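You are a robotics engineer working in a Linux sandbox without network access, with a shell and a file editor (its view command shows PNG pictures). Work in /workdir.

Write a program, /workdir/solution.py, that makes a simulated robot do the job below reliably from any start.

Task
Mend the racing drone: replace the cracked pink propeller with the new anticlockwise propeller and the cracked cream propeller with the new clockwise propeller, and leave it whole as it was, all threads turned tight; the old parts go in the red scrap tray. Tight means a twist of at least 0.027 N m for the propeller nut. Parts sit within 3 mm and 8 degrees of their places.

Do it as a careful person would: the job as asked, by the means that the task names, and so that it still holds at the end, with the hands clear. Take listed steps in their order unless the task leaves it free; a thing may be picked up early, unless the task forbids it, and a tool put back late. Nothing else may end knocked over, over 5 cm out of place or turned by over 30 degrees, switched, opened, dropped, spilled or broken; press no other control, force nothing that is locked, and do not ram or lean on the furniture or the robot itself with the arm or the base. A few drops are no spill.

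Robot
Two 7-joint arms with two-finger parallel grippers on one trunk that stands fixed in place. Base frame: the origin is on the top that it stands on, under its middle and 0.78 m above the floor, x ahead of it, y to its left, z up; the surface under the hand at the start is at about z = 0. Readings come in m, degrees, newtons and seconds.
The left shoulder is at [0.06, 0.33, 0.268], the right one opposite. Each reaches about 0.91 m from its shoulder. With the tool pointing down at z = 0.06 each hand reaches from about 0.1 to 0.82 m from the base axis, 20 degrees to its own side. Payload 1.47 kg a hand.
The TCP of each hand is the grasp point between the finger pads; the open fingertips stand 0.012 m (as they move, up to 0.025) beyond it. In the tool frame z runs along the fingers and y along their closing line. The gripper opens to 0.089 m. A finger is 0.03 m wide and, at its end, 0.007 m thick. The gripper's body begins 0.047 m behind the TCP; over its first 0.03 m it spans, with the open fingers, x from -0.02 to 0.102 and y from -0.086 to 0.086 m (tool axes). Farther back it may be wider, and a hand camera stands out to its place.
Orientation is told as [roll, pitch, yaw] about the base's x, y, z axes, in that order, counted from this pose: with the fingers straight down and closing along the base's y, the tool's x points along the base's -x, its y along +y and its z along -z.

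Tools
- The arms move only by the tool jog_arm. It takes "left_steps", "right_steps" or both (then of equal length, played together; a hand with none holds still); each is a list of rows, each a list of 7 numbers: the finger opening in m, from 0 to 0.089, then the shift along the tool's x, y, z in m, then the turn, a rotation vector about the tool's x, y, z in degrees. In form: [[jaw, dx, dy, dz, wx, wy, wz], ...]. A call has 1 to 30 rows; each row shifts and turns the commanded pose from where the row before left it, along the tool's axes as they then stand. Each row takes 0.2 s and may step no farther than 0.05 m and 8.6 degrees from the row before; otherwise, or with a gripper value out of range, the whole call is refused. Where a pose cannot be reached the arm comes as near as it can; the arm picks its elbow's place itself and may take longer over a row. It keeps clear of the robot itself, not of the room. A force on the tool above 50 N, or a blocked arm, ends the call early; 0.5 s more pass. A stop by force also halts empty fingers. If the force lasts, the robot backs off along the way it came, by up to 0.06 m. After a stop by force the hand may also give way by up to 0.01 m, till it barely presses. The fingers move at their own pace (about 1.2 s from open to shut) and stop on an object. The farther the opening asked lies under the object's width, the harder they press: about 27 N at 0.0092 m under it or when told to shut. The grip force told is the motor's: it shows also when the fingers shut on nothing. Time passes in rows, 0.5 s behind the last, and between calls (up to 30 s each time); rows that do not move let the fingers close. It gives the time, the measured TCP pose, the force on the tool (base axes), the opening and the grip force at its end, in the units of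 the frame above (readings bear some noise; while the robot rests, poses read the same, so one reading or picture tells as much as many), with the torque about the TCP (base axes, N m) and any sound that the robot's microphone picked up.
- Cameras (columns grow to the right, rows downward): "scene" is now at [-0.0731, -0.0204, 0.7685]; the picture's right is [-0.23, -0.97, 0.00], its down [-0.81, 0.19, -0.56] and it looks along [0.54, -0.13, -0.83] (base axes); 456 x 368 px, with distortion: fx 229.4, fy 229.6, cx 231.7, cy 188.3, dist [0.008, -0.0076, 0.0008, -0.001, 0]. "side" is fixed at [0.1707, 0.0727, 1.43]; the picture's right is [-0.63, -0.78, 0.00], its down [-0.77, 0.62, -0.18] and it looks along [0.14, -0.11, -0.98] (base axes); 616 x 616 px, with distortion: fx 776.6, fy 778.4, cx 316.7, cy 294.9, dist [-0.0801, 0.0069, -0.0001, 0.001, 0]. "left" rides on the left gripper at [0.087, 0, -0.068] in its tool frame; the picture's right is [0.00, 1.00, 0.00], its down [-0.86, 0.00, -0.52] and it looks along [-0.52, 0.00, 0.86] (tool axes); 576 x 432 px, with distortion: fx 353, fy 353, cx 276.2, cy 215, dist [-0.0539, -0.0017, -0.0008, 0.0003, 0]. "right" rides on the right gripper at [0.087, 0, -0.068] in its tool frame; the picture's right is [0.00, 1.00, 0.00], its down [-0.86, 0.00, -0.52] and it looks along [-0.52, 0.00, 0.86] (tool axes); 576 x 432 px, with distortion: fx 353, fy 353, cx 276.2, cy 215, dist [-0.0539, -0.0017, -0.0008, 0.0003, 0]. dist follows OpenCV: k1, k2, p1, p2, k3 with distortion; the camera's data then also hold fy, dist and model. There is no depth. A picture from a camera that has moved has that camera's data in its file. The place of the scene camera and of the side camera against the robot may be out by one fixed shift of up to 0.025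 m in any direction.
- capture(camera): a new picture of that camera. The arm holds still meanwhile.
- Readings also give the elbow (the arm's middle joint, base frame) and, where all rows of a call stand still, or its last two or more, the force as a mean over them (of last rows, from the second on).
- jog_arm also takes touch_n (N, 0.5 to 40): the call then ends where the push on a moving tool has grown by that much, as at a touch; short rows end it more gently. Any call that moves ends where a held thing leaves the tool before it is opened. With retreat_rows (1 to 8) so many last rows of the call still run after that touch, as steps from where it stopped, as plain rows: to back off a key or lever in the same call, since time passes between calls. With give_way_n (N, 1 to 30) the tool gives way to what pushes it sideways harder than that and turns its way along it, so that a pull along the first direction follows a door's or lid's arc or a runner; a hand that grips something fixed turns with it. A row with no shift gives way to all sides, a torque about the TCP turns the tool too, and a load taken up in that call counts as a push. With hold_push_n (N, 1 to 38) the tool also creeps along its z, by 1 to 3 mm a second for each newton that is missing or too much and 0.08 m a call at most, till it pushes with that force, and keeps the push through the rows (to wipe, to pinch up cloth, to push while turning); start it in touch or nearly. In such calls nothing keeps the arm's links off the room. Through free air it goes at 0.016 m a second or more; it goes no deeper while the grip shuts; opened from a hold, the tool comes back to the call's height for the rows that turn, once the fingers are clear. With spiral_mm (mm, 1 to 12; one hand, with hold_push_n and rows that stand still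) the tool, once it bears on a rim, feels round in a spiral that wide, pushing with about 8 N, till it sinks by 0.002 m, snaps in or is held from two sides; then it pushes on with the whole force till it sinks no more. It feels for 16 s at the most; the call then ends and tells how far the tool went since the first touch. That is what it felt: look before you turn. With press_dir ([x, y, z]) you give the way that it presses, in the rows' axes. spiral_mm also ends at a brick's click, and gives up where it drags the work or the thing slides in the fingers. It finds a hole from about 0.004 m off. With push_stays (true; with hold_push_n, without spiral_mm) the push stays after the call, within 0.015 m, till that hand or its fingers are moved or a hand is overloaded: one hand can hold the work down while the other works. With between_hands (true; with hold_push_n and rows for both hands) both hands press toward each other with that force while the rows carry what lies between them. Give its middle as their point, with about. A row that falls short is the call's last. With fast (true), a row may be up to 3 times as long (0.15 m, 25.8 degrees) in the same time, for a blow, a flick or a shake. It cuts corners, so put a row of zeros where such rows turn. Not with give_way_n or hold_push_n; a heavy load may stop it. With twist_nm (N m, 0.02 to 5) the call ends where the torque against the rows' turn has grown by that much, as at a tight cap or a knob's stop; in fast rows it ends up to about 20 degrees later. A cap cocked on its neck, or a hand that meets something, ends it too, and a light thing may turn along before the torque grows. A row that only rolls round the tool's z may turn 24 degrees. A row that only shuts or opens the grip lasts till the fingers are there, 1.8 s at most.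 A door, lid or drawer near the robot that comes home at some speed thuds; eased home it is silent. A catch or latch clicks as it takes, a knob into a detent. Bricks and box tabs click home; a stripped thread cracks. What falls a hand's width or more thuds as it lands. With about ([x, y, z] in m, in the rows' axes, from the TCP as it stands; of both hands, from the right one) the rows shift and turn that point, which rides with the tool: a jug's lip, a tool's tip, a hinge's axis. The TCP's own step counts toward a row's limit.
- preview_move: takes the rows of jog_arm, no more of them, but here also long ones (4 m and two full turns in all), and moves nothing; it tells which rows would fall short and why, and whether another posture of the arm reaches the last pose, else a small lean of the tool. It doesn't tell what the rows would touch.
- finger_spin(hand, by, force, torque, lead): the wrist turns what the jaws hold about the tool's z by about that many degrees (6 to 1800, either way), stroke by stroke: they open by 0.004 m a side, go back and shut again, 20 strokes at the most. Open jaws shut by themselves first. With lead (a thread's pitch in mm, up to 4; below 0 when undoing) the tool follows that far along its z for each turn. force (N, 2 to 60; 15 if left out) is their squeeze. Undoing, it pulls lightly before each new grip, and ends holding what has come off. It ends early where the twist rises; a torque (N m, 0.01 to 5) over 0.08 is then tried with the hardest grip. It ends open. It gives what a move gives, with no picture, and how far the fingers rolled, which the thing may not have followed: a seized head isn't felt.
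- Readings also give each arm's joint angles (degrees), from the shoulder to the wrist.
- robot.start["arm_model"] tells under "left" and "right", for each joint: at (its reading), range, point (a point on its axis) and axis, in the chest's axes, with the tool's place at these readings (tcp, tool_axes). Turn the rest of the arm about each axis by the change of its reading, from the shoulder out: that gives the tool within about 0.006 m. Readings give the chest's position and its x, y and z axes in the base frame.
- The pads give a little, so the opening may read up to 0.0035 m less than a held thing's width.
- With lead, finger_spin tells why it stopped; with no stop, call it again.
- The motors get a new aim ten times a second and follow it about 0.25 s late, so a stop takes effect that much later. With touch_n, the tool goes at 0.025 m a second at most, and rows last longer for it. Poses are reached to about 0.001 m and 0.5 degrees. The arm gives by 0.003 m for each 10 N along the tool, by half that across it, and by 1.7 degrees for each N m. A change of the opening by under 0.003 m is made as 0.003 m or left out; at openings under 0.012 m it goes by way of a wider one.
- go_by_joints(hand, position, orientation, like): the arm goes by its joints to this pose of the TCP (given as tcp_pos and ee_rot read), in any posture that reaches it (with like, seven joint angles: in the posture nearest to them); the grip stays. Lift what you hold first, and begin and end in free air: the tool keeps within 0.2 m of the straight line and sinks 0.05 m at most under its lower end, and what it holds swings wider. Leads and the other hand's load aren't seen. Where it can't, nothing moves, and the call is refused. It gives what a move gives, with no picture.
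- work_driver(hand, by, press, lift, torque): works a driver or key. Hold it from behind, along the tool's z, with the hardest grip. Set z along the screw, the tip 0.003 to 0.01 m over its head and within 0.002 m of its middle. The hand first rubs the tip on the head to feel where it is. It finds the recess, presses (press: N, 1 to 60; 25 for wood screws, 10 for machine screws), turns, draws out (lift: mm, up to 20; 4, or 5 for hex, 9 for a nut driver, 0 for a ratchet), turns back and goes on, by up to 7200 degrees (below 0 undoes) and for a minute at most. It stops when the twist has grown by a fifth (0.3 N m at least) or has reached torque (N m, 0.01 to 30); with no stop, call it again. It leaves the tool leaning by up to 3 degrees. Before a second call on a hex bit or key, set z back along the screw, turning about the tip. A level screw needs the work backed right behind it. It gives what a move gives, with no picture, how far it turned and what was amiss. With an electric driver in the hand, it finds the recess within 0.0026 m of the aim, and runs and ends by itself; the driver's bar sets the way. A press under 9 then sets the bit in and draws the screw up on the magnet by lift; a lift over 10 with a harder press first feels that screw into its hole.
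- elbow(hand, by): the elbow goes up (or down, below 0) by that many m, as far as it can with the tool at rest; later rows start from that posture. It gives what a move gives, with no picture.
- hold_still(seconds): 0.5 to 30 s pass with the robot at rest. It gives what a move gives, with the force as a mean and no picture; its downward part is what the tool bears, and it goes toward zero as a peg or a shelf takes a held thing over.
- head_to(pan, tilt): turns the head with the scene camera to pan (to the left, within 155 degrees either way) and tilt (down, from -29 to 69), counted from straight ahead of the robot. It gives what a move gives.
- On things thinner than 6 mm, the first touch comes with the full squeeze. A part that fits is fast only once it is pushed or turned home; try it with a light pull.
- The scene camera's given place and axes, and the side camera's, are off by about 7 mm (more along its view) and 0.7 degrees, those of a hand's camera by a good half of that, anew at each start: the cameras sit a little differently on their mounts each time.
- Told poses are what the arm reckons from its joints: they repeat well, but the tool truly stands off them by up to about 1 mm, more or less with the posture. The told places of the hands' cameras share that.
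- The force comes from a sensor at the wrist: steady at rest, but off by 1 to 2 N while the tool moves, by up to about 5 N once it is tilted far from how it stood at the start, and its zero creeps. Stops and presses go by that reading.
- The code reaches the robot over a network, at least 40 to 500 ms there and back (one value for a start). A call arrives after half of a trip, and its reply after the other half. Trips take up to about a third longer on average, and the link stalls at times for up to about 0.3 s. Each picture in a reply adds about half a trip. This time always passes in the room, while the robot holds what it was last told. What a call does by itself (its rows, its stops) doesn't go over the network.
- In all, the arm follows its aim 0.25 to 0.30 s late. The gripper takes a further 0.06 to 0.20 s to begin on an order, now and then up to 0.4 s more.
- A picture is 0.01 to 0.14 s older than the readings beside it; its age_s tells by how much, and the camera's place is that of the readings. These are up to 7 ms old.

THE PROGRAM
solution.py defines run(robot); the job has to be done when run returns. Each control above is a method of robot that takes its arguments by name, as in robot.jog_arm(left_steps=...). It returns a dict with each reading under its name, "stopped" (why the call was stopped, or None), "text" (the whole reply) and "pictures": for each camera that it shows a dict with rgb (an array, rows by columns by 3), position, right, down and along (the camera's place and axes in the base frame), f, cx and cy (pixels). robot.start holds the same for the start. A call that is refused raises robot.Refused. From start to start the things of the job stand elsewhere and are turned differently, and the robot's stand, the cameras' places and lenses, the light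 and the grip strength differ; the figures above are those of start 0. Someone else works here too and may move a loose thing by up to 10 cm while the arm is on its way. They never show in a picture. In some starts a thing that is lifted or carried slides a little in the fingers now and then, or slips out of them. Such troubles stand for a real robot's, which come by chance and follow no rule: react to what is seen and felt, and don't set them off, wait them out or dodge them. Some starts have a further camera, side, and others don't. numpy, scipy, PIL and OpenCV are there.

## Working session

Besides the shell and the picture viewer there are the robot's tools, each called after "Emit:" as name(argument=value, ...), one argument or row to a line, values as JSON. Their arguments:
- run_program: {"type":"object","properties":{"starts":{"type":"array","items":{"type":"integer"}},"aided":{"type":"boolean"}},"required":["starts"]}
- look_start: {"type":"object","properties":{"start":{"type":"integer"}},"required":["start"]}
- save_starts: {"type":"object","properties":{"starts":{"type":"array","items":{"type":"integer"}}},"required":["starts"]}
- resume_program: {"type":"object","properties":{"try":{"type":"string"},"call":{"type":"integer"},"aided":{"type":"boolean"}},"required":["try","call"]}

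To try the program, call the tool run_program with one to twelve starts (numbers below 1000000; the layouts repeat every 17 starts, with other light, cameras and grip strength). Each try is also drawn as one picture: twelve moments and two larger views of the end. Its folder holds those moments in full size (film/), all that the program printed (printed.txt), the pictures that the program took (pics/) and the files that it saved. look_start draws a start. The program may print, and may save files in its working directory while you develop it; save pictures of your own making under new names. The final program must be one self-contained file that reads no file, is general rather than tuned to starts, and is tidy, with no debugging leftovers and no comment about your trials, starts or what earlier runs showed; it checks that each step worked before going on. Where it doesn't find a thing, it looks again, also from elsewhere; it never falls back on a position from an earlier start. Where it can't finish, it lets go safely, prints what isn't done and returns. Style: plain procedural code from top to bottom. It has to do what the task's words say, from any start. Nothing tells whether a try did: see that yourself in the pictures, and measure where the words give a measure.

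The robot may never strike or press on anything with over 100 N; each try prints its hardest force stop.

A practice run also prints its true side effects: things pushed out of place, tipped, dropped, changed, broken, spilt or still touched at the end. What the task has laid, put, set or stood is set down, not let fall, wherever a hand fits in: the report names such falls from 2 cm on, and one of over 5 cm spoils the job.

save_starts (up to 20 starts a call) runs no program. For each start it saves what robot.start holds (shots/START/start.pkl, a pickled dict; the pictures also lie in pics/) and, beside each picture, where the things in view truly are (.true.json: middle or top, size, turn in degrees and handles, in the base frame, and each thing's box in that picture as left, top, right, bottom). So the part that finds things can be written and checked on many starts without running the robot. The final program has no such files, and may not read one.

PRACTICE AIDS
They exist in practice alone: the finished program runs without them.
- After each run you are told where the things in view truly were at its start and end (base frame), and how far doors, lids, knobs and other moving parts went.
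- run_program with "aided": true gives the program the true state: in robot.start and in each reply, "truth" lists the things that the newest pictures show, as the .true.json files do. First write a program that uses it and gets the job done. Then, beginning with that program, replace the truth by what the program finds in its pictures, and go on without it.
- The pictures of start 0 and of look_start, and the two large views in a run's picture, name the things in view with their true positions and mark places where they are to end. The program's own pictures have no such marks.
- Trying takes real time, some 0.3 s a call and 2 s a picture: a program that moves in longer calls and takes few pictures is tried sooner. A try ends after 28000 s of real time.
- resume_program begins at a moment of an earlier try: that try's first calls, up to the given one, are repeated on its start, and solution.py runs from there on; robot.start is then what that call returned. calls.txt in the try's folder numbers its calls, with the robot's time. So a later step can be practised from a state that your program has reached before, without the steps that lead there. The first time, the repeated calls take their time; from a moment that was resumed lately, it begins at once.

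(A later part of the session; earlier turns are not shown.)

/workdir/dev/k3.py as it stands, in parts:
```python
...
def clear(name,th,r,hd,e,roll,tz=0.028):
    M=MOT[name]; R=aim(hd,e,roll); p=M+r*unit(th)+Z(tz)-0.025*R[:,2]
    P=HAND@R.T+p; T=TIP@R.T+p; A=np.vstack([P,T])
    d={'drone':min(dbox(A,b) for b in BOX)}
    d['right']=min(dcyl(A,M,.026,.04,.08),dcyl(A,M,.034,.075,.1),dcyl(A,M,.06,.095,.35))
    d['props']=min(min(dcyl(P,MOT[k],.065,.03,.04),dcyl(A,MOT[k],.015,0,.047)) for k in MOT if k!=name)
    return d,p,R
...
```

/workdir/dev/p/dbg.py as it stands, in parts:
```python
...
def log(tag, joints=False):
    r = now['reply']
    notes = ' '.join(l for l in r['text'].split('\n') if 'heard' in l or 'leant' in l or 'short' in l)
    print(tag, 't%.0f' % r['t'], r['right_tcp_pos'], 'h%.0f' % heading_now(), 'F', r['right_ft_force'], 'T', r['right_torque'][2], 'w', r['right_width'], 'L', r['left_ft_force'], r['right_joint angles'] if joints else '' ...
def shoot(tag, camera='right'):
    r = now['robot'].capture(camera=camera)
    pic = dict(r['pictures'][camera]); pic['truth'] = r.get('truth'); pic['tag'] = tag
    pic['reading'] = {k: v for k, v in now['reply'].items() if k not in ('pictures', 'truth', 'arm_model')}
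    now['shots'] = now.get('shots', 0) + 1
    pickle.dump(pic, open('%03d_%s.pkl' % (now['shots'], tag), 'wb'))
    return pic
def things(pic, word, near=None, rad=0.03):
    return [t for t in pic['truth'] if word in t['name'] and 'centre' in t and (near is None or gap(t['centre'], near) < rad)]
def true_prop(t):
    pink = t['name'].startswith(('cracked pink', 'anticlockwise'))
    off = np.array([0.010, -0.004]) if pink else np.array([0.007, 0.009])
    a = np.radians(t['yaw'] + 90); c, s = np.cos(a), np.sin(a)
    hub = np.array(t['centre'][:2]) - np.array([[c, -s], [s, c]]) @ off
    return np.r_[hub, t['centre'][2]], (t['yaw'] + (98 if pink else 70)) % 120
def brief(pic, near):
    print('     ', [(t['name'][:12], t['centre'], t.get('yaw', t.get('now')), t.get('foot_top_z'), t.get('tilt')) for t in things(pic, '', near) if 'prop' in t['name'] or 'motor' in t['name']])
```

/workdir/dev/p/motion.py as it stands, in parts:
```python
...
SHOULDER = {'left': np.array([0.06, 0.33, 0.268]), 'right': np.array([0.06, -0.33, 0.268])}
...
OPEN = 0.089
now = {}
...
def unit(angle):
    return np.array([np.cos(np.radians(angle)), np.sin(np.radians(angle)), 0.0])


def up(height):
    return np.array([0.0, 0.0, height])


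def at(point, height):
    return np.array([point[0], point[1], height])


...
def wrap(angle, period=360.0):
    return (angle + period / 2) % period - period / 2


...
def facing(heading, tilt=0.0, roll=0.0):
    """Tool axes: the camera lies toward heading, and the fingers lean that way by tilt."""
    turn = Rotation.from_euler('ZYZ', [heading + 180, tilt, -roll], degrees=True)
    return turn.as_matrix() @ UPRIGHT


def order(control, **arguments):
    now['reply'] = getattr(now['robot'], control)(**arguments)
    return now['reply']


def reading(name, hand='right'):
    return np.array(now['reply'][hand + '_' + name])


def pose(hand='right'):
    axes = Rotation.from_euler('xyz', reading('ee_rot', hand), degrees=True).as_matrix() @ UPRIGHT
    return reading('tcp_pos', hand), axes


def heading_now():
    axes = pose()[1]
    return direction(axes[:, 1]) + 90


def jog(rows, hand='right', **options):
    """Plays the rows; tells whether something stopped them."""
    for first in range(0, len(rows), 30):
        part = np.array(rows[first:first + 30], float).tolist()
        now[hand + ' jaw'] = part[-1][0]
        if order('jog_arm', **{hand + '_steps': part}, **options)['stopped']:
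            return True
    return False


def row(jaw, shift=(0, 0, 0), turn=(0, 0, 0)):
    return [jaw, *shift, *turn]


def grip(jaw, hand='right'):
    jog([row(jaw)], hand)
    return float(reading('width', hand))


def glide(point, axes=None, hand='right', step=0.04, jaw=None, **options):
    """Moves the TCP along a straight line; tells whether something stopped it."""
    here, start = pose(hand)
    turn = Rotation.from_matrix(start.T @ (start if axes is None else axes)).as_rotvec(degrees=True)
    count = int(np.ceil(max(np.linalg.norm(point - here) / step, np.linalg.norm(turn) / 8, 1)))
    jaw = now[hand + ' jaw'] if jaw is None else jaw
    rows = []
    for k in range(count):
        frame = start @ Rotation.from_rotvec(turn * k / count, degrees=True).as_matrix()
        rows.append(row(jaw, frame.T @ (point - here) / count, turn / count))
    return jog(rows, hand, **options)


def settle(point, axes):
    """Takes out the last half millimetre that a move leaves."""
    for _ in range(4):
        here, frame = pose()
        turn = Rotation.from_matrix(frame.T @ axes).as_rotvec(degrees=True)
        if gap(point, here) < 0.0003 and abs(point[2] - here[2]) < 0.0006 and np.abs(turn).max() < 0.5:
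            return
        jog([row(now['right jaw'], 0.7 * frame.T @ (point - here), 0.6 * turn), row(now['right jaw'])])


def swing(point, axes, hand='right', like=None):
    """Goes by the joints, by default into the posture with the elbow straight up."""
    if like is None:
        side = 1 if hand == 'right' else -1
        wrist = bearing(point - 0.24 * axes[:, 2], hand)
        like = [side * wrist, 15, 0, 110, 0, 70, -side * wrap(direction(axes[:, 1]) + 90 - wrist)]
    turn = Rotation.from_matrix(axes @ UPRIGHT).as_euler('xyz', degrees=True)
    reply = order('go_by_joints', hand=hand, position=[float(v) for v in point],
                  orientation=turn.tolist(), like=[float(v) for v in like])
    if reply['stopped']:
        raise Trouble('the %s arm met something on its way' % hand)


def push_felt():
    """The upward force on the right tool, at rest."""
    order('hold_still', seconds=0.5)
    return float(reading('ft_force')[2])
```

Emit:
run_program(
  starts=[0],
  aided=true,
)

```text
start 0: the program crashed; ended at 265 s after 143 calls; force stops 1, the hardest at 55 N; side effects: quad was pushed out of place; prop rl is still touched; picture: runs/030_start0/film.png
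truly, at the start (base frame, m): clockwise propeller middle [0.461, -0.05, 0.035], turned -90.0 degrees; anticlockwise propeller middle [0.52, 0.27, 0.024], turned -70.0 degrees; anticlockwise propeller middle [0.332, -0.046, 0.035], turned -90.0 degrees; clockwise propeller middle [0.561, 0.146, 0.024], turned -70.0 degrees; propeller nut middle [0.472, -0.056, 0.041], turned -90.0 degrees; propeller nut middle [0.473, -0.234, 0.041], turned -90.0 degrees; propeller nut middle [0.336, -0.058, 0.041], turned -90.0 degrees; propeller nut middle [0.339, -0.237, 0.041], turned -90.0 degrees; cracked pink propeller middle [0.483, -0.238, 0.035], turned -90.0 degrees; cracked cream propeller middle [0.346, -0.228, 0.035], turned -90.0 degrees; red scrap tray top [0.295, -0.505, 0.004], turned -90.0 degrees; soldering iron middle [0.663, -0.542, 0.113], turned -91.0 degrees; red scrap tray middle [0.295, -0.505, 0.013], turned -90.0 degrees; soldering iron cord middle [0.485, -0.627, 0.037]; coiled cable middle [0.688, -0.394, 0.467], turned -4.0 degrees; drinking glass middle [0.605, -0.438, 0.052], turned -90.0 degrees
truly, at the end (base frame, m): clockwise propeller middle [0.41, -0.347, 0.048], turned -164.0 degrees; anticlockwise propeller middle [0.47, -0.222, 0.007], turned 53.0 degrees; anticlockwise propeller middle [0.307, -0.261, 0.036], turned -130.0 degrees; clockwise propeller middle [0.561, 0.142, 0.024], turned -70.0 degrees; propeller nut middle [0.406, -0.358, 0.055], turned -164.0 degrees; propeller nut middle [0.292, -0.494, 0.066], turned -97.0 degrees; propeller nut middle [0.301, -0.272, 0.043], turned -130.0 degrees; cracked pink propeller middle [0.287, -0.503, 0.06], turned 173.0 degrees; cracked cream propeller middle [0.199, -0.409, 0.048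], turned -130.0 degrees; red scrap tray top [0.289, -0.522, 0.004], turned -96.0 degrees; rear right motor middle [0.407, -0.36, 0.036], turned to -34.2 degrees (shut 0.0, open 360.0); battery connector middle [0.328, -0.361, 0.067], turned to 67.1 degrees (shut 0.0, open 82.0); racing drone middle [0.295, -0.382, 0.06], turned -130.0 degrees; front right motor middle [0.302, -0.274, 0.024], turned to -0.0 degrees (shut 0.0, open 360.0); silicone repair mat middle [0.433, -0.166, 0.004], turned -90.0 degrees; rear left motor middle [0.293, -0.496, 0.047], turned to -56.3 degrees (shut 0.0, open 360.0)
truly, parts that move: battery connector turns from 0 (shut) to 82 (open) degrees: 67.1 at the start, 67.1 to 67.1 on the way, 67.1 at the end; front left motor turns from 0 (shut) to 360 (open) degrees: -0 at the start, -0 to -0 on the way, -0 at the end; rear left motor turns from 0 (shut) to 360 (open) degrees: -0 at the start, -56.5 to 41 on the way, -56.3 at the end; front right motor turns from 0 (shut) to 360 (open) degrees: -0 at the start, -0 to -0 on the way, -0 at the end; rear right motor turns from 0 (shut) to 360 (open) degrees: 0 at the start, -40.1 to 0 on the way, -34.2 at the end; second screw box lid turns from 0 (shut) to 150 (open) degrees: -0 at the start, -0 to -0 on the way, -0 at the end; third screw box lid turns from 0 (shut) to 150 (open) degrees: -0 at the start, -0 to -0 on the way, -0 at the end; first screw box lid turns from 0 (shut) to 150 (open) degrees: -0 at the start, -0 to -0 on the way, -0 at the end
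-70.0, [0.02, 0.028], 0)]
at new t203 [0.5074, 0.2419, 0.0339] h-2 F [-0.1, 0.2, -0.1] T 0.0 w 0.0889 L [0.5, -0.9, 0.1]   
gripped t204 [0.5071, 0.2424, 0.0344] h-2 F [-0.3, 0.1, 0.1] T 0.01 w 0.078 L [0.6, -0.6, 0.3]   
off peg t207 [0.5075, 0.2425, 0.0597] h-2 F [0.0, 0.2, -0.1] T -0.01 w 0.078 L [0.4, -0.7, 0.2]   
      [('anticlockwis', [0.52, 0.265, 0.05], -75.0, [0.038, 0.062], 6)]
carried t214 [0.3995, -0.3155, 0.1277] h127 F [0.0, 0.1, 0.2] T 0.0 w 0.078 L [0.7, -0.7, 0.3] [17.2, -15.4, -16.4, 149.8, -1.7, 47.0, -124.7]  
beside t217 [0.4961, -0.2419, 0.0662] h127 F [-0.2, 0.3, -0.3] T 0.0 w 0.078 L [0.5, -0.6, 0.2] [22.5, 12.0, -12.4, 131.6, 9.9, 38.9, -124.7]  
motor not in view
      [('anticlockwis', [0.47, -0.246, 0.056], 55.0, [0.044, 0.069], 7)]
      [('anticlockwis', [0.47, -0.221, 0.057], 55.0, [0.044, 0.069], 7)]
down t227 [0.4934, -0.219, 0.0503] h127 F [-0.3, 0.1, 0.2] T 0.01 w 0.078 L [0.5, -0.6, 0.1]   
on shaft t228 [0.4934, -0.2191, 0.0513] h127 F [-0.3, 0.4, 0.1] T 0.01 w 0.078 L [0.6, -0.7, 0.1]   
      [('anticlockwis', [0.468, -0.223, 0.041], 55.0, [0.029, 0.054], 7)]
      [('anticlockwis', [0.47, -0.222, 0.007], 53.0, [-0.001, 0.016], 3)]
motor not in view
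      [('anticlockwis', [0.47, -0.222, 0.007], 53.0, [-0.001, 0.016], 3)]
pressed t250 [0.4743, -0.2326, 0.0538] h-81 F [-0.4, 0.3, -0.4] T 0.0 w 0.0096 L [0.4, -0.7, 0.4]   
motor not in view
      [('anticlockwis', [0.47, -0.222, 0.007], 53.0, [-0.001, 0.016], 3)]
rotor -48 t257 [0.4743, -0.2332, 0.0665] h-58 F [-0.4, 0.2, -0.2] T 0.0 w 0.0 L [0.6, -0.7, 0.2]   
motor not in view
      [('anticlockwis', [0.47, -0.222, 0.007], 53.0, [-0.001, 0.016], 3)]
      [('clockwise pr', [0.411, -0.346, 0.048], -167.0, [0.038, 0.058], 6), ('propeller nu', [0.406, -0.357, 0.055], -166.0, [0.051, 0.059], 6), ('rear right m', [0.407, -0.359, 0.036], -37.0, None, None)]
Traceback (most recent call last):
  File "solution.py", line 470, in run
    tighten_nut(kind)
    ~~~~~~~~~~~^^^^^^
  File "solution.py", line 424, in tighten_nut
    settle(at(spot, level(-0.005)), axes)
           ~~^^^^^^^^^^^^^^^^^^^^^
  File "solution.py", line 26, in at
    return np.array([point[0], point[1], height])
                     ~~~~~^^^
TypeError: 'NoneType' object is not subscriptable
```

```bash
cd /workdir; cut -c1-260 runs/030_start0/printed.txt | head -45
```

```text
      [('propeller nu', [0.473, -0.234, 0.041], -90.0, [0.037, 0.045], 0), ('cracked pink', [0.483, -0.238, 0.035], -90.0, [0.031, 0.039], 0), ('rear left mo', [0.473, -0.234, 0.022], -0.0, None, None)]
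rotor -25 t36 [0.4734, -0.2342, 0.069] h-70 F [-2.4, -0.6, 5.5] T 0.0 w 0.0044 L [0.5, -0.4, -0.1]   
      [('propeller nu', [0.473, -0.234, 0.041], -114.0, [0.037, 0.045], 0), ('cracked pink', [0.481, -0.242, 0.035], -114.0, [0.031, 0.039], 0), ('rear left mo', [0.473, -0.234, 0.022], -24.4, None, None)]
block False [-2.00383401e-04 -8.93079763e-05 -1.61597588e-03] [ 29.8  55.4   5.2  78.3  66.1  59.2 -52.8] [0.2929 0.1909 0.391 ]
undo 0 t56 [0.474, -0.2328, 0.071] h-23 F [-0.3, 0.1, 0.8] T -0.01 w 0.0039 L [0.7, 0.5, 1.3]  stopped in row 12 (right hand): the held thing left the tool; the comm 
undo 4 t75 [0.4747, -0.2324, 0.0714] h-75 F [-0.6, 0.1, 0.4] T 0.0 w 0.0039 L [0.7, 0.3, 1.0]  stopped in row 10 (right hand): the held thing left the tool; the comm 
undo 8 t92 [0.4734, -0.2333, 0.0706] h243 F [0.0, 0.0, -0.1] T 0.0 w 0.0039 L [0.7, 0.1, 1.1]  stopped in row 10 (right hand): the held thing left the tool; the comm 
undo 12 t110 [0.4737, -0.2335, 0.0712] h-81 F [-0.2, -0.2, 0.5] T 0.0 w 0.0039 L [0.7, 0.3, 1.1]  stopped in row 13 (right hand): the held thing left the tool; the comm 
undo 16 t128 [0.4723, -0.2335, 0.0701] h-22 F [-0.5, -0.5, -0.1] T 0.0 w 0.0044 L [0.8, 0.1, 1.0]   
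undo 17 t133 [0.4732, -0.2338, 0.0699] h-22 F [-0.2, -0.5, 0.0] T 0.0 w 0.0047 L [0.5, 0.1, 1.1]   
undo 18 t138 [0.4731, -0.2338, 0.0707] h-22 F [-0.2, 0.1, -0.3] T -0.01 w 0.0036 L [0.8, 0.0, 1.0]   
   pull 0.1
lifted t143 [0.4727, -0.2338, 0.0852] h-22 F [-0.2, -0.2, -0.6] T 0.0 w 0.0039 L [0.7, 0.0, 0.9]   
      [('propeller nu', [0.474, -0.233, 0.041], 13.0, [0.038, 0.045], 0), ('cracked pink', [0.485, -0.235, 0.035], -78.0, [0.031, 0.039], 0), ('rear left mo', [0.474, -0.233, 0.022], 11.9, None, None)]
parked t149 [0.4122, -0.3351, 0.0299] h-66 F [0.2, 0.0, 0.1] T 0.0 w 0.0039 L [0.6, 0.0, 0.9]  stopped in row 13 (right hand): the force on the tool changed by as mu 
      []
      tray [0.295, -0.505, 0.013] -90.0
over old t165 [0.4946, -0.2159, 0.0918] h127 F [0.1, 0.0, -0.2] T 0.0 w 0.0889 L [0.5, -0.5, -0.1] [24.9, 8.4, -10.1, 131.5, 1.7, 40.5, -113.7]  
      [('propeller nu', [0.474, -0.233, 0.041], 13.0, [0.038, 0.045], 0), ('cracked pink', [0.485, -0.236, 0.035], -78.0, [0.031, 0.039], 0), ('rear left mo', [0.474, -0.233, 0.022], 11.9, None, None)]
at old t170 [0.4992, -0.2242, 0.0448] h110 F [-0.6, -0.2, -0.4] T 0.0 w 0.0889 L [0.6, -0.4, -0.1]   
gripped t172 [0.4986, -0.2243, 0.0455] h110 F [-2.9, -1.6, 2.5] T 0.01 w 0.0809 L [0.6, -0.6, -0.1]   
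turned 17 t173 [0.4954, -0.2169, 0.0455] h128 F [1.0, -1.6, 0.0] T 0.04 w 0.0809 L [0.8, -0.5, 0.0]   
pulled t177 [0.4951, -0.2164, 0.0698] h128 F [-0.6, 0.8, -2.7] T -0.03 w 0.0809 L [0.7, -0.7, 0.0]   heard: pop
      [('propeller nu', [0.476, -0.231, 0.065], 29.0, [0.061, 0.069], 6), ('cracked pink', [0.487, -0.23, 0.059], -61.0, [0.052, 0.066], 2), ('rear left mo', [0.477, -0.232, 0.046], 27.0, None, None)]
over tray t182 [0.2947, -0.5049, 0.0709] h0 F [-0.1, 1.1, -3.2] T 0.02 w 0.0809 L [0.6, -0.8, 0.3] [-18.1, -17.7, -20.7, 163.8, -12.0, 33.3, -27.8]  heard: snap
      tray [0.291, -0.52, 0.013] -95.0
in tray t186 [0.2948, -0.5216, 0.0414] h0 F [-0.1, 0.4, 1.2] T 0.02 w 0.0803 L [0.6, -0.7, 0.0]  stopped in row 3 (right hand): the force on the tool changed by as muc 
      [('propeller nu', [0.294, -0.492, 0.065], -97.0, [0.061, 0.069], 6), ('cracked pink', [0.289, -0.503, 0.06], 173.0, [0.05, 0.069], 6), ('rear left mo', [0.294, -0.494, 0.046], -56.3, None, None)]
over new, tilt 4 t194 [0.5069, 0.2439, 0.08] h-2 F [-0.2, 0.4, -0.3] T 0.0 w 0.0889 L [0.5, -0.8, 0.0] [53.1, 67.7, -0.2, 36.2, -2.9, 73.9, 55.5]  
      [('anticlockwis', [0.52, 0.27, 0.024], -70.0, [0.02, 0.028], 0)]
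at new t203 [0.5074, 0.2419, 0.0339] h-2 F [-0.1, 0.2, -0.1] T 0.0 w 0.0889 L [0.5, -0.9, 0.1]   
gripped t204 [0.5071, 0.2424, 0.0344] h-2 F [-0.3, 0.1, 0.1] T 0.01 w 0.078 L [0.6, -0.6, 0.3]   
off peg t207 [0.5075, 0.2425, 0.0597] h-2 F [0.0, 0.2, -0.1] T -0.01 w 0.078 L [0.4, -0.7, 0.2]   
      [('anticlockwis', [0.52, 0.265, 0.05], -75.0, [0.038, 0.062], 6)]
carried t214 [0.3995, -0.3155, 0.1277] h127 F [0.0, 0.1, 0.2] T 0.0 w 0.078 L [0.7, -0.7, 0.3] [17.2, -15.4, -16.4, 149.8, -1.7, 47.0, -124.7]  
beside t217 [0.4961, -0.2419, 0.0662] h127 F [-0.2, 0.3, -0.3] T 0.0 w 0.078 L [0.5, -0.6, 0.2] [22.5, 12.0, -12.4, 131.6, 9.9, 38.9, -124.7]  
motor not in view
      [('anticlockwis', [0.47, -0.246, 0.056], 55.0, [0.044, 0.069], 7)]
      [('anticlockwis', [0.47, -0.221, 0.057], 55.0, [0.044, 0.069], 7)]
down t227 [0.4934, -0.219, 0.0503] h127 F [-0.3, 0.1, 0.2] T 0.01 w 0.078 L [0.5, -0.6, 0.1]   
on shaft t228 [0.4934, -0.2191, 0.0513] h127 F [-0.3, 0.4, 0.1] T 0.01 w 0.078 L [0.6, -0.7, 0.1]   
      [('anticlockwis', [0.468, -0.223, 0.041], 55.0, [0.029, 0.054], 7)]
      [('anticlockwis', [0.47, -0.222, 0.007], 53.0, [-0.001, 0.016], 3)]
motor not in view
      [('anticlockwis', [0.47, -0.222, 0.007], 53.0, [-0.001, 0.016], 3)]
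```

```bash
cd /workdir; sed -n 20,34p runs/030_start0/calls.txt; grep -h "lift\|grip\|carry\|wait" -A1 runs/011_start0/printed.txt | cut -c1-200 | head -30; grep -h "grip" -A3 runs/012_start0/printed.txt | cut -c1-200 | tail -8
```

```text
20 26.4 s go_by_joints
21 26.5 s capture
22 28.2 s go_by_joints
23 29.1 s jog_arm
24 29.2 s capture
25 30.3 s jog_arm
26 31.8 s jog_arm
27 32.9 s jog_arm
28 34.0 s jog_arm
29 35.5 s jog_arm
30 37.1 s jog_arm
31 38.8 s jog_arm
32 39.9 s jog_arm
33 40.0 s capture
34 43.2 s go_by_joints
grip t 9.2 l [0.488, 0.2832, 0.0332] [0.1, 0.1, 58.1] F [0.1, -0.2, 0.2] T [0.01, 0.01, 0.0] w 0.0848 g 0.0  
      [([0.52, 0.27, 0.024], -70.0, [0.02, 0.028], 0)]
grip t 10.8 l [0.488, 0.2832, 0.0332] [0.1, 0.1, 58.1] F [0.2, -0.3, 0.2] T [0.03, 0.02, 0.0] w 0.0809 g 0.0  
      [([0.52, 0.27, 0.024], -70.0, [0.02, 0.028], 0)]
grip t 12.4 l [0.4879, 0.2832, 0.0333] [0.1, 0.1, 58.1] F [-0.1, 0.0, 0.3] T [0.01, 0.01, 0.0] w 0.0775 g 1.4  
      [([0.522, 0.269, 0.025], -71.0, [0.019, 0.03], 1)]
grip t 13.7 l [0.4879, 0.2833, 0.0335] [0.1, 0.1, 58.1] F [-0.4, 0.1, 1.0] T [0.02, 0.01, 0.0] w 0.0772 g 16.3  
      [([0.522, 0.269, 0.025], -71.0, [0.019, 0.03], 1)]
grip t 15.3 l [0.4879, 0.2833, 0.0336] [0.1, 0.1, 58.1] F [0.2, 0.0, 0.4] T [0.01, 0.04, 0.0] w 0.0772 g 20.8  
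      [([0.522, 0.269, 0.025], -71.0, [0.019, 0.03], 1)]
lift t 18.9 l [0.4878, 0.2834, 0.0601] [0.0, 0.1, 58.1] F [0.3, 0.1, -0.1] T [-0.01, 0.06, -0.01] w 0.0772 g 21.0  
      [([0.521, 0.269, 0.051], -71.0, [0.045, 0.057], 1)]
wait t 29.7 l [0.4877, 0.2834, 0.06] [0.1, 0.1, 58.1] F [0.0, -0.1, 0.0] T [0.01, 0.01, -0.01] w 0.0772 g 21.1  
      [([0.521, 0.269, 0.051], -71.0, [0.045, 0.057], 1)]
carry t 32.5 l [0.4203, 0.0991, 0.0598] [0.1, 0.0, 58.1] F [0.7, -0.2, -0.1] T [0.03, 0.12, 0.0] w 0.0772 g 20.4  
      [([0.454, 0.085, 0.051], -71.0, [0.045, 0.056], 1)]
wait t 53.3 l [0.4203, 0.0996, 0.0598] [0.1, 0.1, 58.1] F [0.4, -0.1, -0.1] T [0.01, 0.09, 0.0] w 0.0772 g 20.8  
      [([0.454, 0.085, 0.051], -71.0, [0.045, 0.056], 1)]
      [([0.34, -0.226, 0.035], -55.0, [0.031, 0.039], 0)]
lift t 171.8 r [0.3327, -0.2635, 0.0455] [0.1, -0.2, 167.2] F [0.3, 0.6, -2.1] T [-0.07, 0.0, 0.0] w 0.0793 g 15.6  
      [([0.339, -0.228, 0.035], -55.0, [0.031, 0.039], 0)]
--
grip t 210.0 r [0.5438, 0.1126, 0.0352] [-0.1, -0.1, 150.0] F [-0.3, 0.1, 0.3] T [-0.02, -0.04, 0.0] w 0.0788 g 16.3  
      [([0.561, 0.145, 0.024], -72.0, [0.017, 0.031], 2)]
      [([0.561, 0.145, 0.12], -72.0, [0.112, 0.127], 2)]
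 t 218.8 r [0.3326, -0.2622, 0.0686] [0.1, 0.0, 167.1] F [0.0, 0.1, 0.0] T [-0.01, -0.01, 0.0] w 0.0788 g 16.2  
```

```bash
cd /workdir; cat > dev/p/x1.py <<'E'
def run(robot):
    now.update({'robot': robot, 'reply': robot.start, 'left jaw': OPEN, 'right jaw': 0.03, 'shaft': 0.0468})
    M = np.array([0.473,-0.234,0]); axes = facing(-82)
    glide(at(M,0.085), axes); grip(0.0); settle(at(M,0.076), axes)
    rest = push_felt(); glide(at(M,0.066), axes, step=0.001, touch_n=1.5); f = push_felt()-rest; log('shaft top %.1f'%f)
    glide(at(M,0.076), axes); grip(0.016); settle(at(M,0.068), axes)
    rest = push_felt(); glide(at(M,0.058), axes, step=0.001, touch_n=1.5); f = push_felt()-rest; log('prop top %.1f'%f)
    for hd in (-90, -60, -75):
      axes = facing(hd)
      for z in (0.0645,0.0655,0.0665,0.0675,0.0685):
        glide(at(M,0.07), axes); glide(at(M,z), axes, step=0.002); settle(at(M,z), axes); z0 = pose()[0][2]; f0=reading('ft_force')[2]
        grip(0.004); log('h%d z %.4f f %.1f'%(hd,z0,f0)); grip(0.016)
      brief(shoot('x'), M)
    axes = facing(-90)
    glide(at(M,0.07), axes, jaw=0.024); settle(at(M,0.0655), axes); grip(0.001); log('hard'); grip(0.024)
    glide(at(M,0.085), axes, jaw=0.03); shoot('y')
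E
cat dev/p/motion.py dev/p/dbg.py dev/p/x1.py > solution.py
```

```text
(no output)
```

Emit:
resume_program(
  try="030_start0",
  call=24,
  aided=true,
)

```text
start 0: the program ran to its end; ended at 178 s after 129 calls; force stops 0; side effects: none; picture: runs/031_start0/film.png
truly, at the start (base frame, m): clockwise propeller middle [0.461, -0.05, 0.035], turned -90.0 degrees; anticlockwise propeller middle [0.52, 0.27, 0.024], turned -70.0 degrees; anticlockwise propeller middle [0.332, -0.046, 0.035], turned -90.0 degrees; clockwise propeller middle [0.561, 0.146, 0.024], turned -70.0 degrees; propeller nut middle [0.472, -0.056, 0.041], turned -90.0 degrees; propeller nut middle [0.473, -0.234, 0.041], turned -90.0 degrees; propeller nut middle [0.336, -0.058, 0.041], turned -90.0 degrees; propeller nut middle [0.339, -0.237, 0.041], turned -90.0 degrees; cracked pink propeller middle [0.483, -0.238, 0.035], turned -90.0 degrees; cracked cream propeller middle [0.346, -0.228, 0.035], turned -90.0 degrees; red scrap tray top [0.295, -0.505, 0.004], turned -90.0 degrees; soldering iron middle [0.663, -0.542, 0.113], turned -91.0 degrees; red scrap tray middle [0.295, -0.505, 0.013], turned -90.0 degrees; soldering iron cord middle [0.485, -0.627, 0.037]; coiled cable middle [0.688, -0.394, 0.467], turned -4.0 degrees; drinking glass middle [0.605, -0.438, 0.052], turned -90.0 degrees
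truly, at the end (base frame, m): clockwise propeller middle [0.461, -0.05, 0.035], turned -90.0 degrees; anticlockwise propeller middle [0.52, 0.27, 0.024], turned -70.0 degrees; anticlockwise propeller middle [0.332, -0.047, 0.035], turned -90.0 degrees; clockwise propeller middle [0.561, 0.146, 0.024], turned -70.0 degrees; propeller nut middle [0.472, -0.057, 0.041], turned -90.0 degrees; propeller nut middle [0.473, -0.235, 0.041], turned -90.0 degrees; propeller nut middle [0.336, -0.059, 0.041], turned -90.0 degrees; cracked pink propeller middle [0.483, -0.239, 0.035], turned -92.0 degrees; cracked cream propeller middle [0.346, -0.229, 0.035], turned -90.0 degrees; red scrap tray top [0.295, -0.505, 0.004], turned -90.0 degrees; rear left motor middle [0.473, -0.235, 0.022], turned to -1.7 degrees (shut 0.0, open 360.0); silicone repair mat middle [0.433, -0.166, 0.004], turned -90.0 degrees; racing drone middle [0.403, -0.147, 0.047], turned -90.0 degrees; battery connector middle [0.415, -0.11, 0.055], turned to 67.1 degrees (shut 0.0, open 82.0); front left motor middle [0.339, -0.238, 0.022], turned to -0.0 degrees (shut 0.0, open 360.0); rear right motor middle [0.472, -0.057, 0.022], turned to 0.0 degrees (shut 0.0, open 360.0)
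truly, parts that move: battery connector turns from 0 (shut) to 82 (open) degrees: 67.1 at the start, 67.1 to 67.1 on the way, 67.1 at the end; front left motor turns from 0 (shut) to 360 (open) degrees: -0 at the start, -0 to -0 on the way, -0 at the end; rear left motor turns from 0 (shut) to 360 (open) degrees: -0 at the start, -2.7 to 15.4 on the way, -1.7 at the end; front right motor turns from 0 (shut) to 360 (open) degrees: -0 at the start, -0 to -0 on the way, -0 at the end; rear right motor turns from 0 (shut) to 360 (open) degrees: -0 at the start, -0 to -0 on the way, 0 at the end
rop top 0.7 t47 [0.4733, -0.2335, 0.0642] h-82 F [-0.4, -0.2, 0.6] T 0.0 w 0.0161 L [0.6, -0.4, 0.0]   
h-90 z 0.0645 f -0.3 t52 [0.4729, -0.2338, 0.0645] h-90 F [0.1, 0.1, -0.2] T 0.0 w 0.0081 L [0.5, -0.4, 0.0]   
h-90 z 0.0655 f -0.5 t56 [0.4728, -0.234, 0.0654] h-90 F [-0.1, -0.3, -0.6] T 0.0 w 0.0081 L [0.6, -0.2, -0.1]   
h-90 z 0.0667 f -0.4 t65 [0.4734, -0.2343, 0.0667] h270 F [-0.8, -2.1, 0.1] T 0.0 w 0.0081 L [0.7, -0.3, 0.1]   
h-90 z 0.0673 f -0.5 t75 [0.4732, -0.2341, 0.0709] h-90 F [-1.0, -0.7, 6.6] T 0.0 w 0.0 L [0.7, -0.5, 0.1]   
h-90 z 0.0689 f -0.3 t83 [0.4737, -0.2337, 0.071] h-90 F [-2.3, -0.1, 5.0] T 0.0 w 0.0 L [0.5, -0.5, -0.1]   
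      [('propeller nu', [0.473, -0.234, 0.041], -90.0, [0.037, 0.045], 0), ('cracked pink', [0.483, -0.238, 0.035], -90.0, [0.031, 0.039], 0), ('rear left mo', [0.473, -0.234, 0.022], -0.2, None, None)]
h-60 z 0.0641 f -0.3 t94 [0.4726, -0.2335, 0.0642] h-60 F [-0.1, -0.2, -0.3] T 0.01 w 0.0091 L [0.8, -0.6, 0.0]   
h-60 z 0.0644 f 0.0 t103 [0.4735, -0.2341, 0.0643] h-60 F [0.1, -0.2, 0.1] T 0.01 w 0.0091 L [0.7, -0.5, -0.2]   
h-60 z 0.0671 f -0.3 t112 [0.4733, -0.2342, 0.0671] h-60 F [0.0, 0.2, -0.3] T 0.0 w 0.0091 L [0.5, -0.5, 0.0]   
h-60 z 0.0676 f -0.5 t122 [0.4742, -0.234, 0.0709] h-60 F [-1.1, -0.8, 6.1] T 0.0 w 0.0 L [0.8, -0.5, -0.1]   
h-60 z 0.0688 f -0.4 t127 [0.4735, -0.2342, 0.0709] h-60 F [-1.6, -0.7, 3.5] T 0.0 w 0.0 L [0.6, -0.6, -0.2]   
      [('propeller nu', [0.473, -0.234, 0.041], -88.0, [0.037, 0.045], 0), ('cracked pink', [0.483, -0.238, 0.035], -88.0, [0.031, 0.039], 0), ('rear left mo', [0.473, -0.234, 0.022], 1.7, None, None)]
h-75 z 0.0645 f 0.0 t137 [0.4722, -0.2333, 0.0646] h-75 F [0.2, 2.4, -0.1] T 0.01 w 0.0081 L [0.4, -0.4, -0.4]   
h-75 z 0.0656 f -0.2 t142 [0.4727, -0.234, 0.0656] h-75 F [-0.1, -0.1, 0.1] T 0.01 w 0.0081 L [0.6, -0.5, -0.1]   
h-75 z 0.0661 f -0.2 t151 [0.4728, -0.2341, 0.066] h-75 F [-0.2, 0.0, -0.3] T 0.0 w 0.0081 L [0.5, -0.6, -0.1]   
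h-75 z 0.0674 f -0.3 t160 [0.4739, -0.2337, 0.071] h-75 F [-1.2, -0.3, 6.5] T -0.01 w 0.0 L [0.5, -0.6, -0.2]   
h-75 z 0.0680 f 0.0 t170 [0.4741, -0.234, 0.0709] h-75 F [-0.2, -0.7, 4.2] T 0.0 w 0.0 L [0.8, -0.7, -0.4]   
      [('propeller nu', [0.473, -0.234, 0.041], -78.0, [0.037, 0.045], 0), ('cracked pink', [0.484, -0.237, 0.035], -78.0, [0.031, 0.039], 0), ('rear left mo', [0.473, -0.234, 0.022], 11.3, None, None)]
hard t175 [0.4732, -0.2338, 0.0653] h270 F [0.3, 0.0, -0.3] T 0.0 w 0.0081 L [0.6, -0.7, -0.3]
```

```bash
cd /workdir; cat > dev/p/x2.py <<'E'
def run(robot):
    now.update({'robot': robot, 'reply': robot.start, 'left jaw': OPEN, 'right jaw': 0.03, 'shaft': 0.0468})
    M = np.array([0.44,-0.30,0.08]); axes = facing(-82)
    swing(M, axes); cmd = M.copy()
    def go(d, n=1, rest=0):
        nonlocal cmd
        cmd = cmd + d
        jog([row(0.03, axes.T @ d / n)]*n + [row(0.03)]*rest)
    def e(): return ((pose()[0]-cmd)*1000).round(1)
    print('swing', e())
    rng = np.random.default_rng(0)
    for k in range(5):
        go(up(0.02)); a=e(); go(up(-0.02),4); b=e(); order('hold_still', seconds=2); print('up', a, 'down', b, 'rest', e())
    for d in ([0,0,1],[1,0,0],[0,1,0]):
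        out=[]
        for s in [1]*6+[-1]*12+[1]*6:
            go(np.array(d)*0.0003*s); out.append(round(float((pose()[0]-M)@d*1000),1))
        print(d, out)
    for k in range(6):
        jog([row(0.03,turn=(0,0,24))]*5); a=e(); jog([row(0.03,turn=(0,0,-24))]*5); print('roll', a, e(), reading('joint angles'))
E
cat dev/p/motion.py dev/p/dbg.py dev/p/x2.py > solution.py
```

```text
(no output)
```

Emit:
resume_program(
  try="030_start0",
  call=24,
  aided=true,
)

```text
start 0: the program ran to its end; ended at 140 s after 100 calls; force stops 0; side effects: none; picture: runs/032_start0/film.png
truly, at the start (base frame, m): clockwise propeller middle [0.461, -0.05, 0.035], turned -90.0 degrees; anticlockwise propeller middle [0.52, 0.27, 0.024], turned -70.0 degrees; anticlockwise propeller middle [0.332, -0.046, 0.035], turned -90.0 degrees; clockwise propeller middle [0.561, 0.146, 0.024], turned -70.0 degrees; propeller nut middle [0.472, -0.056, 0.041], turned -90.0 degrees; propeller nut middle [0.473, -0.234, 0.041], turned -90.0 degrees; propeller nut middle [0.336, -0.058, 0.041], turned -90.0 degrees; propeller nut middle [0.339, -0.237, 0.041], turned -90.0 degrees; cracked pink propeller middle [0.483, -0.238, 0.035], turned -90.0 degrees; cracked cream propeller middle [0.346, -0.228, 0.035], turned -90.0 degrees; red scrap tray top [0.295, -0.505, 0.004], turned -90.0 degrees; soldering iron middle [0.663, -0.542, 0.113], turned -91.0 degrees; red scrap tray middle [0.295, -0.505, 0.013], turned -90.0 degrees; soldering iron cord middle [0.485, -0.627, 0.037]; coiled cable middle [0.688, -0.394, 0.467], turned -4.0 degrees; drinking glass middle [0.605, -0.438, 0.052], turned -90.0 degrees
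truly, at the end (base frame, m): clockwise propeller middle [0.461, -0.05, 0.035], turned -90.0 degrees; anticlockwise propeller middle [0.52, 0.27, 0.024], turned -70.0 degrees; anticlockwise propeller middle [0.332, -0.046, 0.035], turned -90.0 degrees; clockwise propeller middle [0.561, 0.146, 0.024], turned -70.0 degrees; propeller nut middle [0.336, -0.058, 0.041], turned -90.0 degrees; propeller nut middle [0.339, -0.237, 0.041], turned -90.0 degrees; cracked pink propeller middle [0.483, -0.238, 0.035], turned -90.0 degrees; cracked cream propeller middle [0.346, -0.228, 0.035], turned -90.0 degrees; rear left motor middle [0.473, -0.234, 0.022], turned to -0.0 degrees (shut 0.0, open 360.0); front left motor middle [0.339, -0.237, 0.022], turned to -0.0 degrees (shut 0.0, open 360.0); silicone repair mat middle [0.433, -0.166, 0.004], turned -90.0 degrees; racing drone middle [0.403, -0.147, 0.047], turned -90.0 degrees; battery connector middle [0.415, -0.11, 0.055], turned to 67.1 degrees (shut 0.0, open 82.0); drinking glass middle [0.605, -0.438, 0.052], turned -90.0 degrees; flux syringe middle [0.667, -0.375, 0.01], turned 104.0 degrees; rear right motor middle [0.472, -0.056, 0.022], turned to -0.0 degrees (shut 0.0, open 360.0)
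truly, parts that move: rear left motor turns from 0 (shut) to 360 (open) degrees: -0 at the start, -0 to -0 on the way, -0 at the end; battery connector turns from 0 (shut) to 82 (open) degrees: 67.1 at the start, 67.1 to 67.1 on the way, 67.1 at the end; front left motor turns from 0 (shut) to 360 (open) degrees: -0 at the start, -0 to -0 on the way, -0 at the end; rear right motor turns from 0 (shut) to 360 (open) degrees: -0 at the start, -0 to -0 on the way, -0 at the end
swing [-0.1 -0.3 -0.1]
up [ 0.  -0.4  0.1] down [-0.3  0.1 -0.1] rest [-0.3  0.2  0.1]
up [ 0.1 -0.1 -0.3] down [-0.2 -0.5 -0.2] rest [ 0.  -0.4  0.2]
up [-0.7 -0.2  0.1] down [ 0.1 -0.3 -0.1] rest [ 0.3 -0.3  0.2]
up [ 0.3 -0.1  0.2] down [-0.2  0.2  0.1] rest [-0.3  0.2  0. ]
up [ 0.3 -0.1  0.3] down [-0.4  0.   0. ] rest [-0.1  0.   0.4]
[0, 0, 1] [0.4, 0.4, 1.2, 1.3, 1.2, 1.2, 1.2, 1.2, 1.2, 0.1, 0.1, 0.1, 0.1, -1.1, -1.1, -1.0, -1.9, -1.9, -1.9, -1.0, -1.0, -1.0, 0.0, 0.0]
[1, 0, 0] [-0.3, 0.9, 0.8, 0.8, 0.8, 2.2, 2.1, 0.7, 0.8, 0.8, -0.2, -0.1, -0.1, -0.1, -1.1, -1.0, -1.0, -1.4, -1.3, -1.3, -1.3, -1.1, 0.0, -0.2]
[0, 1, 0] [0.1, 0.1, 1.0, 0.9, 0.9, 2.1, 1.0, 1.0, 1.0, 1.0, 0.0, 0.1, 0.1, 0.1, -1.0, -0.9, -0.9, -1.9, -1.8, -0.9, -1.0, -1.0, -1.0, 0.2]
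roll [ 0.7 -0.1  0.4] [0.  0.7 0. ] [-82.6 -27.4  88.6 143.8  41.   44.9  56. ]
roll [ 0.6 -0.1 -0.1] [-0.2  0.  -0.5] [-83.1 -28.2  88.9 143.5  41.8  45.6  55.2]
roll [0.  0.6 0.2] [ 0.   0.1 -0.1] [-82.5 -28.4  88.5 143.8  42.2  45.3  55.2]
roll [0.  0.2 0.3] [-0.2 -0.1 -0.1] [-83.  -29.4  88.8 143.5  43.   46.3  54.5]
roll [0.7 0.1 0. ] [-0.2 -0.3 -0.5] [-83.1 -29.7  88.9 143.5  43.2  46.3  54.3]
roll [ 0.3 -0.3  0. ] [0.4 0.5 0.1] [-83.3 -30.5  88.9 143.2  44.1  47.1  53.8]
```

```bash
cd /workdir; head -2 runs/031_start0/printed.txt; python3 - <<'E'
import re
s=open('dev/p/motion.py').read()
a=s.index('def jog('); b=s.index('def row(')
s=s[:a]+'''def jog(rows, hand='right', **options):
    """Plays the rows and follows the commanded pose; tells whether something stopped them."""
    point, axes = aim(hand)
    for first in range(0, len(rows), 30):
        part = np.array(rows[first:first + 30], float)
        now[hand + ' jaw'] = part[-1, 0]
        stopped = order('jog_arm', **{hand + '_steps': part.tolist()}, **options)['stopped']
        for step in part:
            point, axes = point + axes @ step[1:4], axes @ Rotation.from_rotvec(step[4:], degrees=True).as_matrix()
        now[hand + ' aim'] = pose(hand) if stopped or 'hold_push_n' in options else (point, axes)
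        if stopped:
            return True
    return False


'''+s[b:]
s=s.replace('''def heading_now():''','''def aim(hand='right'):
    """The commanded pose, drawn toward the measured one so that no offset builds up."""
    (point, axes), (seen, seen_axes) = now[hand + ' aim'], pose(hand)
    turn = Rotation.from_matrix(axes.T @ seen_axes).as_rotvec()
    return point + 0.4 * (seen - point), axes @ Rotation.from_rotvec(0.4 * turn).as_matrix()


def heading_now():''')
s=s.replace("    here, start = pose(hand)\n","    here, start = aim(hand)\n")
a=s.index('def settle('); b=s.index('def swing(')
s=s[:a]+s[b:]
s=s.replace('''    if reply['stopped']:
        raise''','''    now[hand + ' aim'] = pose(hand) if reply['stopped'] else (point, axes)
    if reply['stopped']:
        raise''')
s+='''

def begin(robot):
    now.clear()
    now.update(robot=robot, reply=robot.start)
    for hand in SHOULDER:
        now[hand + ' aim'], now[hand + ' jaw'] = pose(hand), min(OPEN, float(reading('width', hand)))
'''
open('dev/p/motion.py','w').write(s)
E
cat > dev/p/x3.py <<'E'
def run(robot):
    begin(robot); h='left'
    for name, H in (('anticlockwise propeller', [0.5092,0.2703,0.024]), ('clockwise propeller', [0.5575,0.1351,0.024])):
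        H = np.array(H); b0 = 28 if name[0]=='a' else 0
        for k in range(3):
            b = b0+120*k
            swing(at(H,0.13), facing(b+90), h)
            for tilt, deep in ((0,0.010),(0,0.006),(15,0.006)):
                axes = facing(b+90, tilt)
                glide(at(H,0.075)+0.026*unit(b), axes, h)
                t = [t for t in things(shoot('a',h),'',H,0.05) if t['name']==name][0]
                H, bb = true_prop(t); bb = b+wrap(bb-b,120); axes = facing(bb+90,tilt)
                p = at(H,0.024)+0.026*unit(bb)-deep*axes[:,2]
                glide(p+up(0.025), axes, h); st = glide(p, axes, h, step=0.003, touch_n=2)
                w = grip(0.072,h); f=reading('ft_force',h)
                glide(p+up(0.03), axes, h, step=0.005)
                t2 = [t for t in things(shoot('held_%s_%d_%d'%(name[0],k,tilt),h),'',H,0.05) if t['name']==name][0]
                H2, b2 = true_prop(t2); q, R = pose(h)
                print(name[:4], k, 'tilt', tilt, deep, st, 'w', w, f, 'hub in tool', (R.T@(H2-q)*1000).round(1), 'dyaw', t2['yaw']-t['yaw'], 'tilt', t2['tilt'], t2['foot_top_z'])
                glide(p+up(0.001), axes, h, step=0.003, touch_n=3); grip(OPEN,h); glide(p+up(0.04), axes, h)
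            glide(at(H,0.13), None, h)
E
cat dev/p/motion.py dev/p/dbg.py dev/p/x3.py > solution.py
```

```text
shaft top 0.6 t38 [0.4736, -0.2343, 0.071] h-82 F [-0.2, 0.0, 0.4] T 0.0 w 0.0 L [0.7, -0.2, 0.0]   
prop top 0.7 t47 [0.4733, -0.2335, 0.0642] h-82 F [-0.4, -0.2, 0.6] T 0.0 w 0.0161 L [0.6, -0.4, 0.0]   
```

Emit:
resume_program(
  try="030_start0",
  call=1,
  aided=true,
)

```text
start 0: the program ran to its end; ended at 280 s after 192 calls; force stops 0; side effects: none; picture: runs/033_start0/film.png
truly, at the start (base frame, m): clockwise propeller middle [0.461, -0.05, 0.035], turned -90.0 degrees; anticlockwise propeller middle [0.52, 0.27, 0.024], turned -70.0 degrees; anticlockwise propeller middle [0.332, -0.046, 0.035], turned -90.0 degrees; clockwise propeller middle [0.561, 0.146, 0.024], turned -70.0 degrees; propeller nut middle [0.472, -0.056, 0.041], turned -90.0 degrees; propeller nut middle [0.473, -0.234, 0.041], turned -90.0 degrees; propeller nut middle [0.336, -0.058, 0.041], turned -90.0 degrees; propeller nut middle [0.339, -0.237, 0.041], turned -90.0 degrees; cracked pink propeller middle [0.483, -0.238, 0.035], turned -90.0 degrees; cracked cream propeller middle [0.346, -0.228, 0.035], turned -90.0 degrees; red scrap tray top [0.295, -0.505, 0.004], turned -90.0 degrees; soldering iron middle [0.663, -0.542, 0.113], turned -91.0 degrees; red scrap tray middle [0.295, -0.505, 0.013], turned -90.0 degrees; soldering iron cord middle [0.485, -0.627, 0.037]; coiled cable middle [0.688, -0.394, 0.467], turned -4.0 degrees; drinking glass middle [0.605, -0.438, 0.052], turned -90.0 degrees
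truly, at the end (base frame, m): clockwise propeller middle [0.461, -0.05, 0.035], turned -90.0 degrees; anticlockwise propeller middle [0.528, 0.263, 0.024], turned -90.0 degrees; anticlockwise propeller middle [0.332, -0.046, 0.035], turned -90.0 degrees; clockwise propeller middle [0.568, 0.139, 0.024], turned -89.0 degrees; propeller nut middle [0.473, -0.234, 0.041], turned -90.0 degrees; propeller nut middle [0.336, -0.058, 0.041], turned -90.0 degrees; propeller nut middle [0.339, -0.237, 0.041], turned -90.0 degrees; cracked pink propeller middle [0.483, -0.238, 0.035], turned -90.0 degrees; cracked cream propeller middle [0.346, -0.228, 0.035], turned -90.0 degrees; red scrap tray top [0.295, -0.505, 0.004], turned -90.0 degrees; propeller stand middle [0.527, 0.196, 0.015], turned -73.0 degrees; first screw box lid middle [0.555, 0.012, 0.01], turned to -0.0 degrees (shut 0.0, open 150.0); second screw box lid middle [0.555, -0.028, 0.01], turned to -0.0 degrees (shut 0.0, open 150.0); flux tub middle [0.665, 0.004, 0.009], turned -90.0 degrees; soldering station plug middle [0.785, 0.2, 0.095], turned -90.0 degrees; third screw box lid middle [0.555, -0.069, 0.01], turned to -0.0 degrees (shut 0.0, open 150.0)
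truly, parts that move: first screw box lid turns from 0 (shut) to 150 (open) degrees: -0 at the start, -0 to -0 on the way, -0 at the end; second screw box lid turns from 0 (shut) to 150 (open) degrees: -0 at the start, -0 to -0 on the way, -0 at the end; rear right motor turns from 0 (shut) to 360 (open) degrees: -0 at the start, -0 to -0 on the way, -0 at the end; third screw box lid turns from 0 (shut) to 150 (open) degrees: -0 at the start, -0 to -0 on the way, -0 at the end
anti 0 tilt 0 0.01 False w 0.0796 [-0.2 -0.2  2.5] hub in tool [ -0.5 -23.    8. ] dyaw 0.0 tilt 9 [0.043, 0.069]
anti 0 tilt 0 0.006 False w 0.0801 [ 0.5 -0.2  0.3] hub in tool [  1.1 -22.5   5.1] dyaw 1.0 tilt 6 [0.046, 0.065]
anti 0 tilt 15 0.006 False w 0.0801 [ 0.2 -0.7  1.2] hub in tool [ -0.6 -23.4   5.2] dyaw -1.0 tilt 6 [0.045, 0.066]
anti 1 tilt 0 0.01 False w 0.0772 [ 0.2 -0.3  0.3] hub in tool [ -0.1 -26.4  10.1] dyaw 0.0 tilt 0 [0.05, 0.059]
anti 1 tilt 0 0.006 False w 0.0772 [ 0.1 -0.1  0.6] hub in tool [ -0.2 -27.    5.7] dyaw 0.0 tilt 0 [0.049, 0.058]
anti 1 tilt 15 0.006 False w 0.0772 [ 0.3 -0.1  0.8] hub in tool [ -0.1 -26.1   5.7] dyaw 0.0 tilt 0 [0.05, 0.058]
anti 2 tilt 0 0.01 False w 0.0788 [ 0.6 -0.5  0.4] hub in tool [  0.4 -23.7  10.3] dyaw -5.0 tilt 2 [0.047, 0.061]
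anti 2 tilt 0 0.006 False w 0.0788 [ 0.3 -0.2  0.4] hub in tool [  0.5 -24.1   5.9] dyaw -5.0 tilt 2 [0.047, 0.061]
anti 2 tilt 15 0.006 False w 0.0785 [ 0.3 -0.9  2.6] hub in tool [  0.2 -24.6   5.6] dyaw -5.0 tilt 1 [0.049, 0.059]
cloc 0 tilt 0 0.01 False w 0.0793 [ 0.3 -0.7  0. ] hub in tool [ -0.5 -23.6   9.2] dyaw -3.0 tilt 3 [0.047, 0.064]
cloc 0 tilt 0 0.006 False w 0.0793 [-0.1 -0.2  0.5] hub in tool [ -0.9 -24.3   4.6] dyaw -3.0 tilt 3 [0.048, 0.062]
cloc 0 tilt 15 0.006 False w 0.0772 [-0.6 -0.3  2.7] hub in tool [ -8.8 -23.5  28.2] dyaw 4.0 tilt 0 [0.02, 0.028]
cloc 1 tilt 0 0.01 False w 0.0793 [ 0.7 -0.9  0.5] hub in tool [ -0.7 -25.5   9.4] dyaw -2.0 tilt 2 [0.049, 0.061]
cloc 1 tilt 0 0.006 False w 0.0793 [ 0.3 -0.6  0.9] hub in tool [ -0.1 -25.1   6.2] dyaw -1.0 tilt 1 [0.05, 0.059]
cloc 1 tilt 15 0.006 False w 0.0801 [ 0.6 -0.7  1.4] hub in tool [  0.9 -24.6   6.1] dyaw 0.0 tilt 2 [0.048, 0.06]
cloc 2 tilt 0 0.01 False w 0.0793 [ 0.5 -0.6  0.4] hub in tool [ -0.4 -25.2   9.6] dyaw -4.0 tilt 0 [0.05, 0.059]
cloc 2 tilt 0 0.006 False w 0.0788 [ 0.5 -1.   0.5] hub in tool [ -0.4 -26.    6.6] dyaw -4.0 tilt 1 [0.048, 0.059]
cloc 2 tilt 15 0.006 False w 0.0796 [-0.2 -0.6  2.6] hub in tool [  0.6 -24.7   6.6] dyaw -3.0 tilt 5 [0.042, 0.063]
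```

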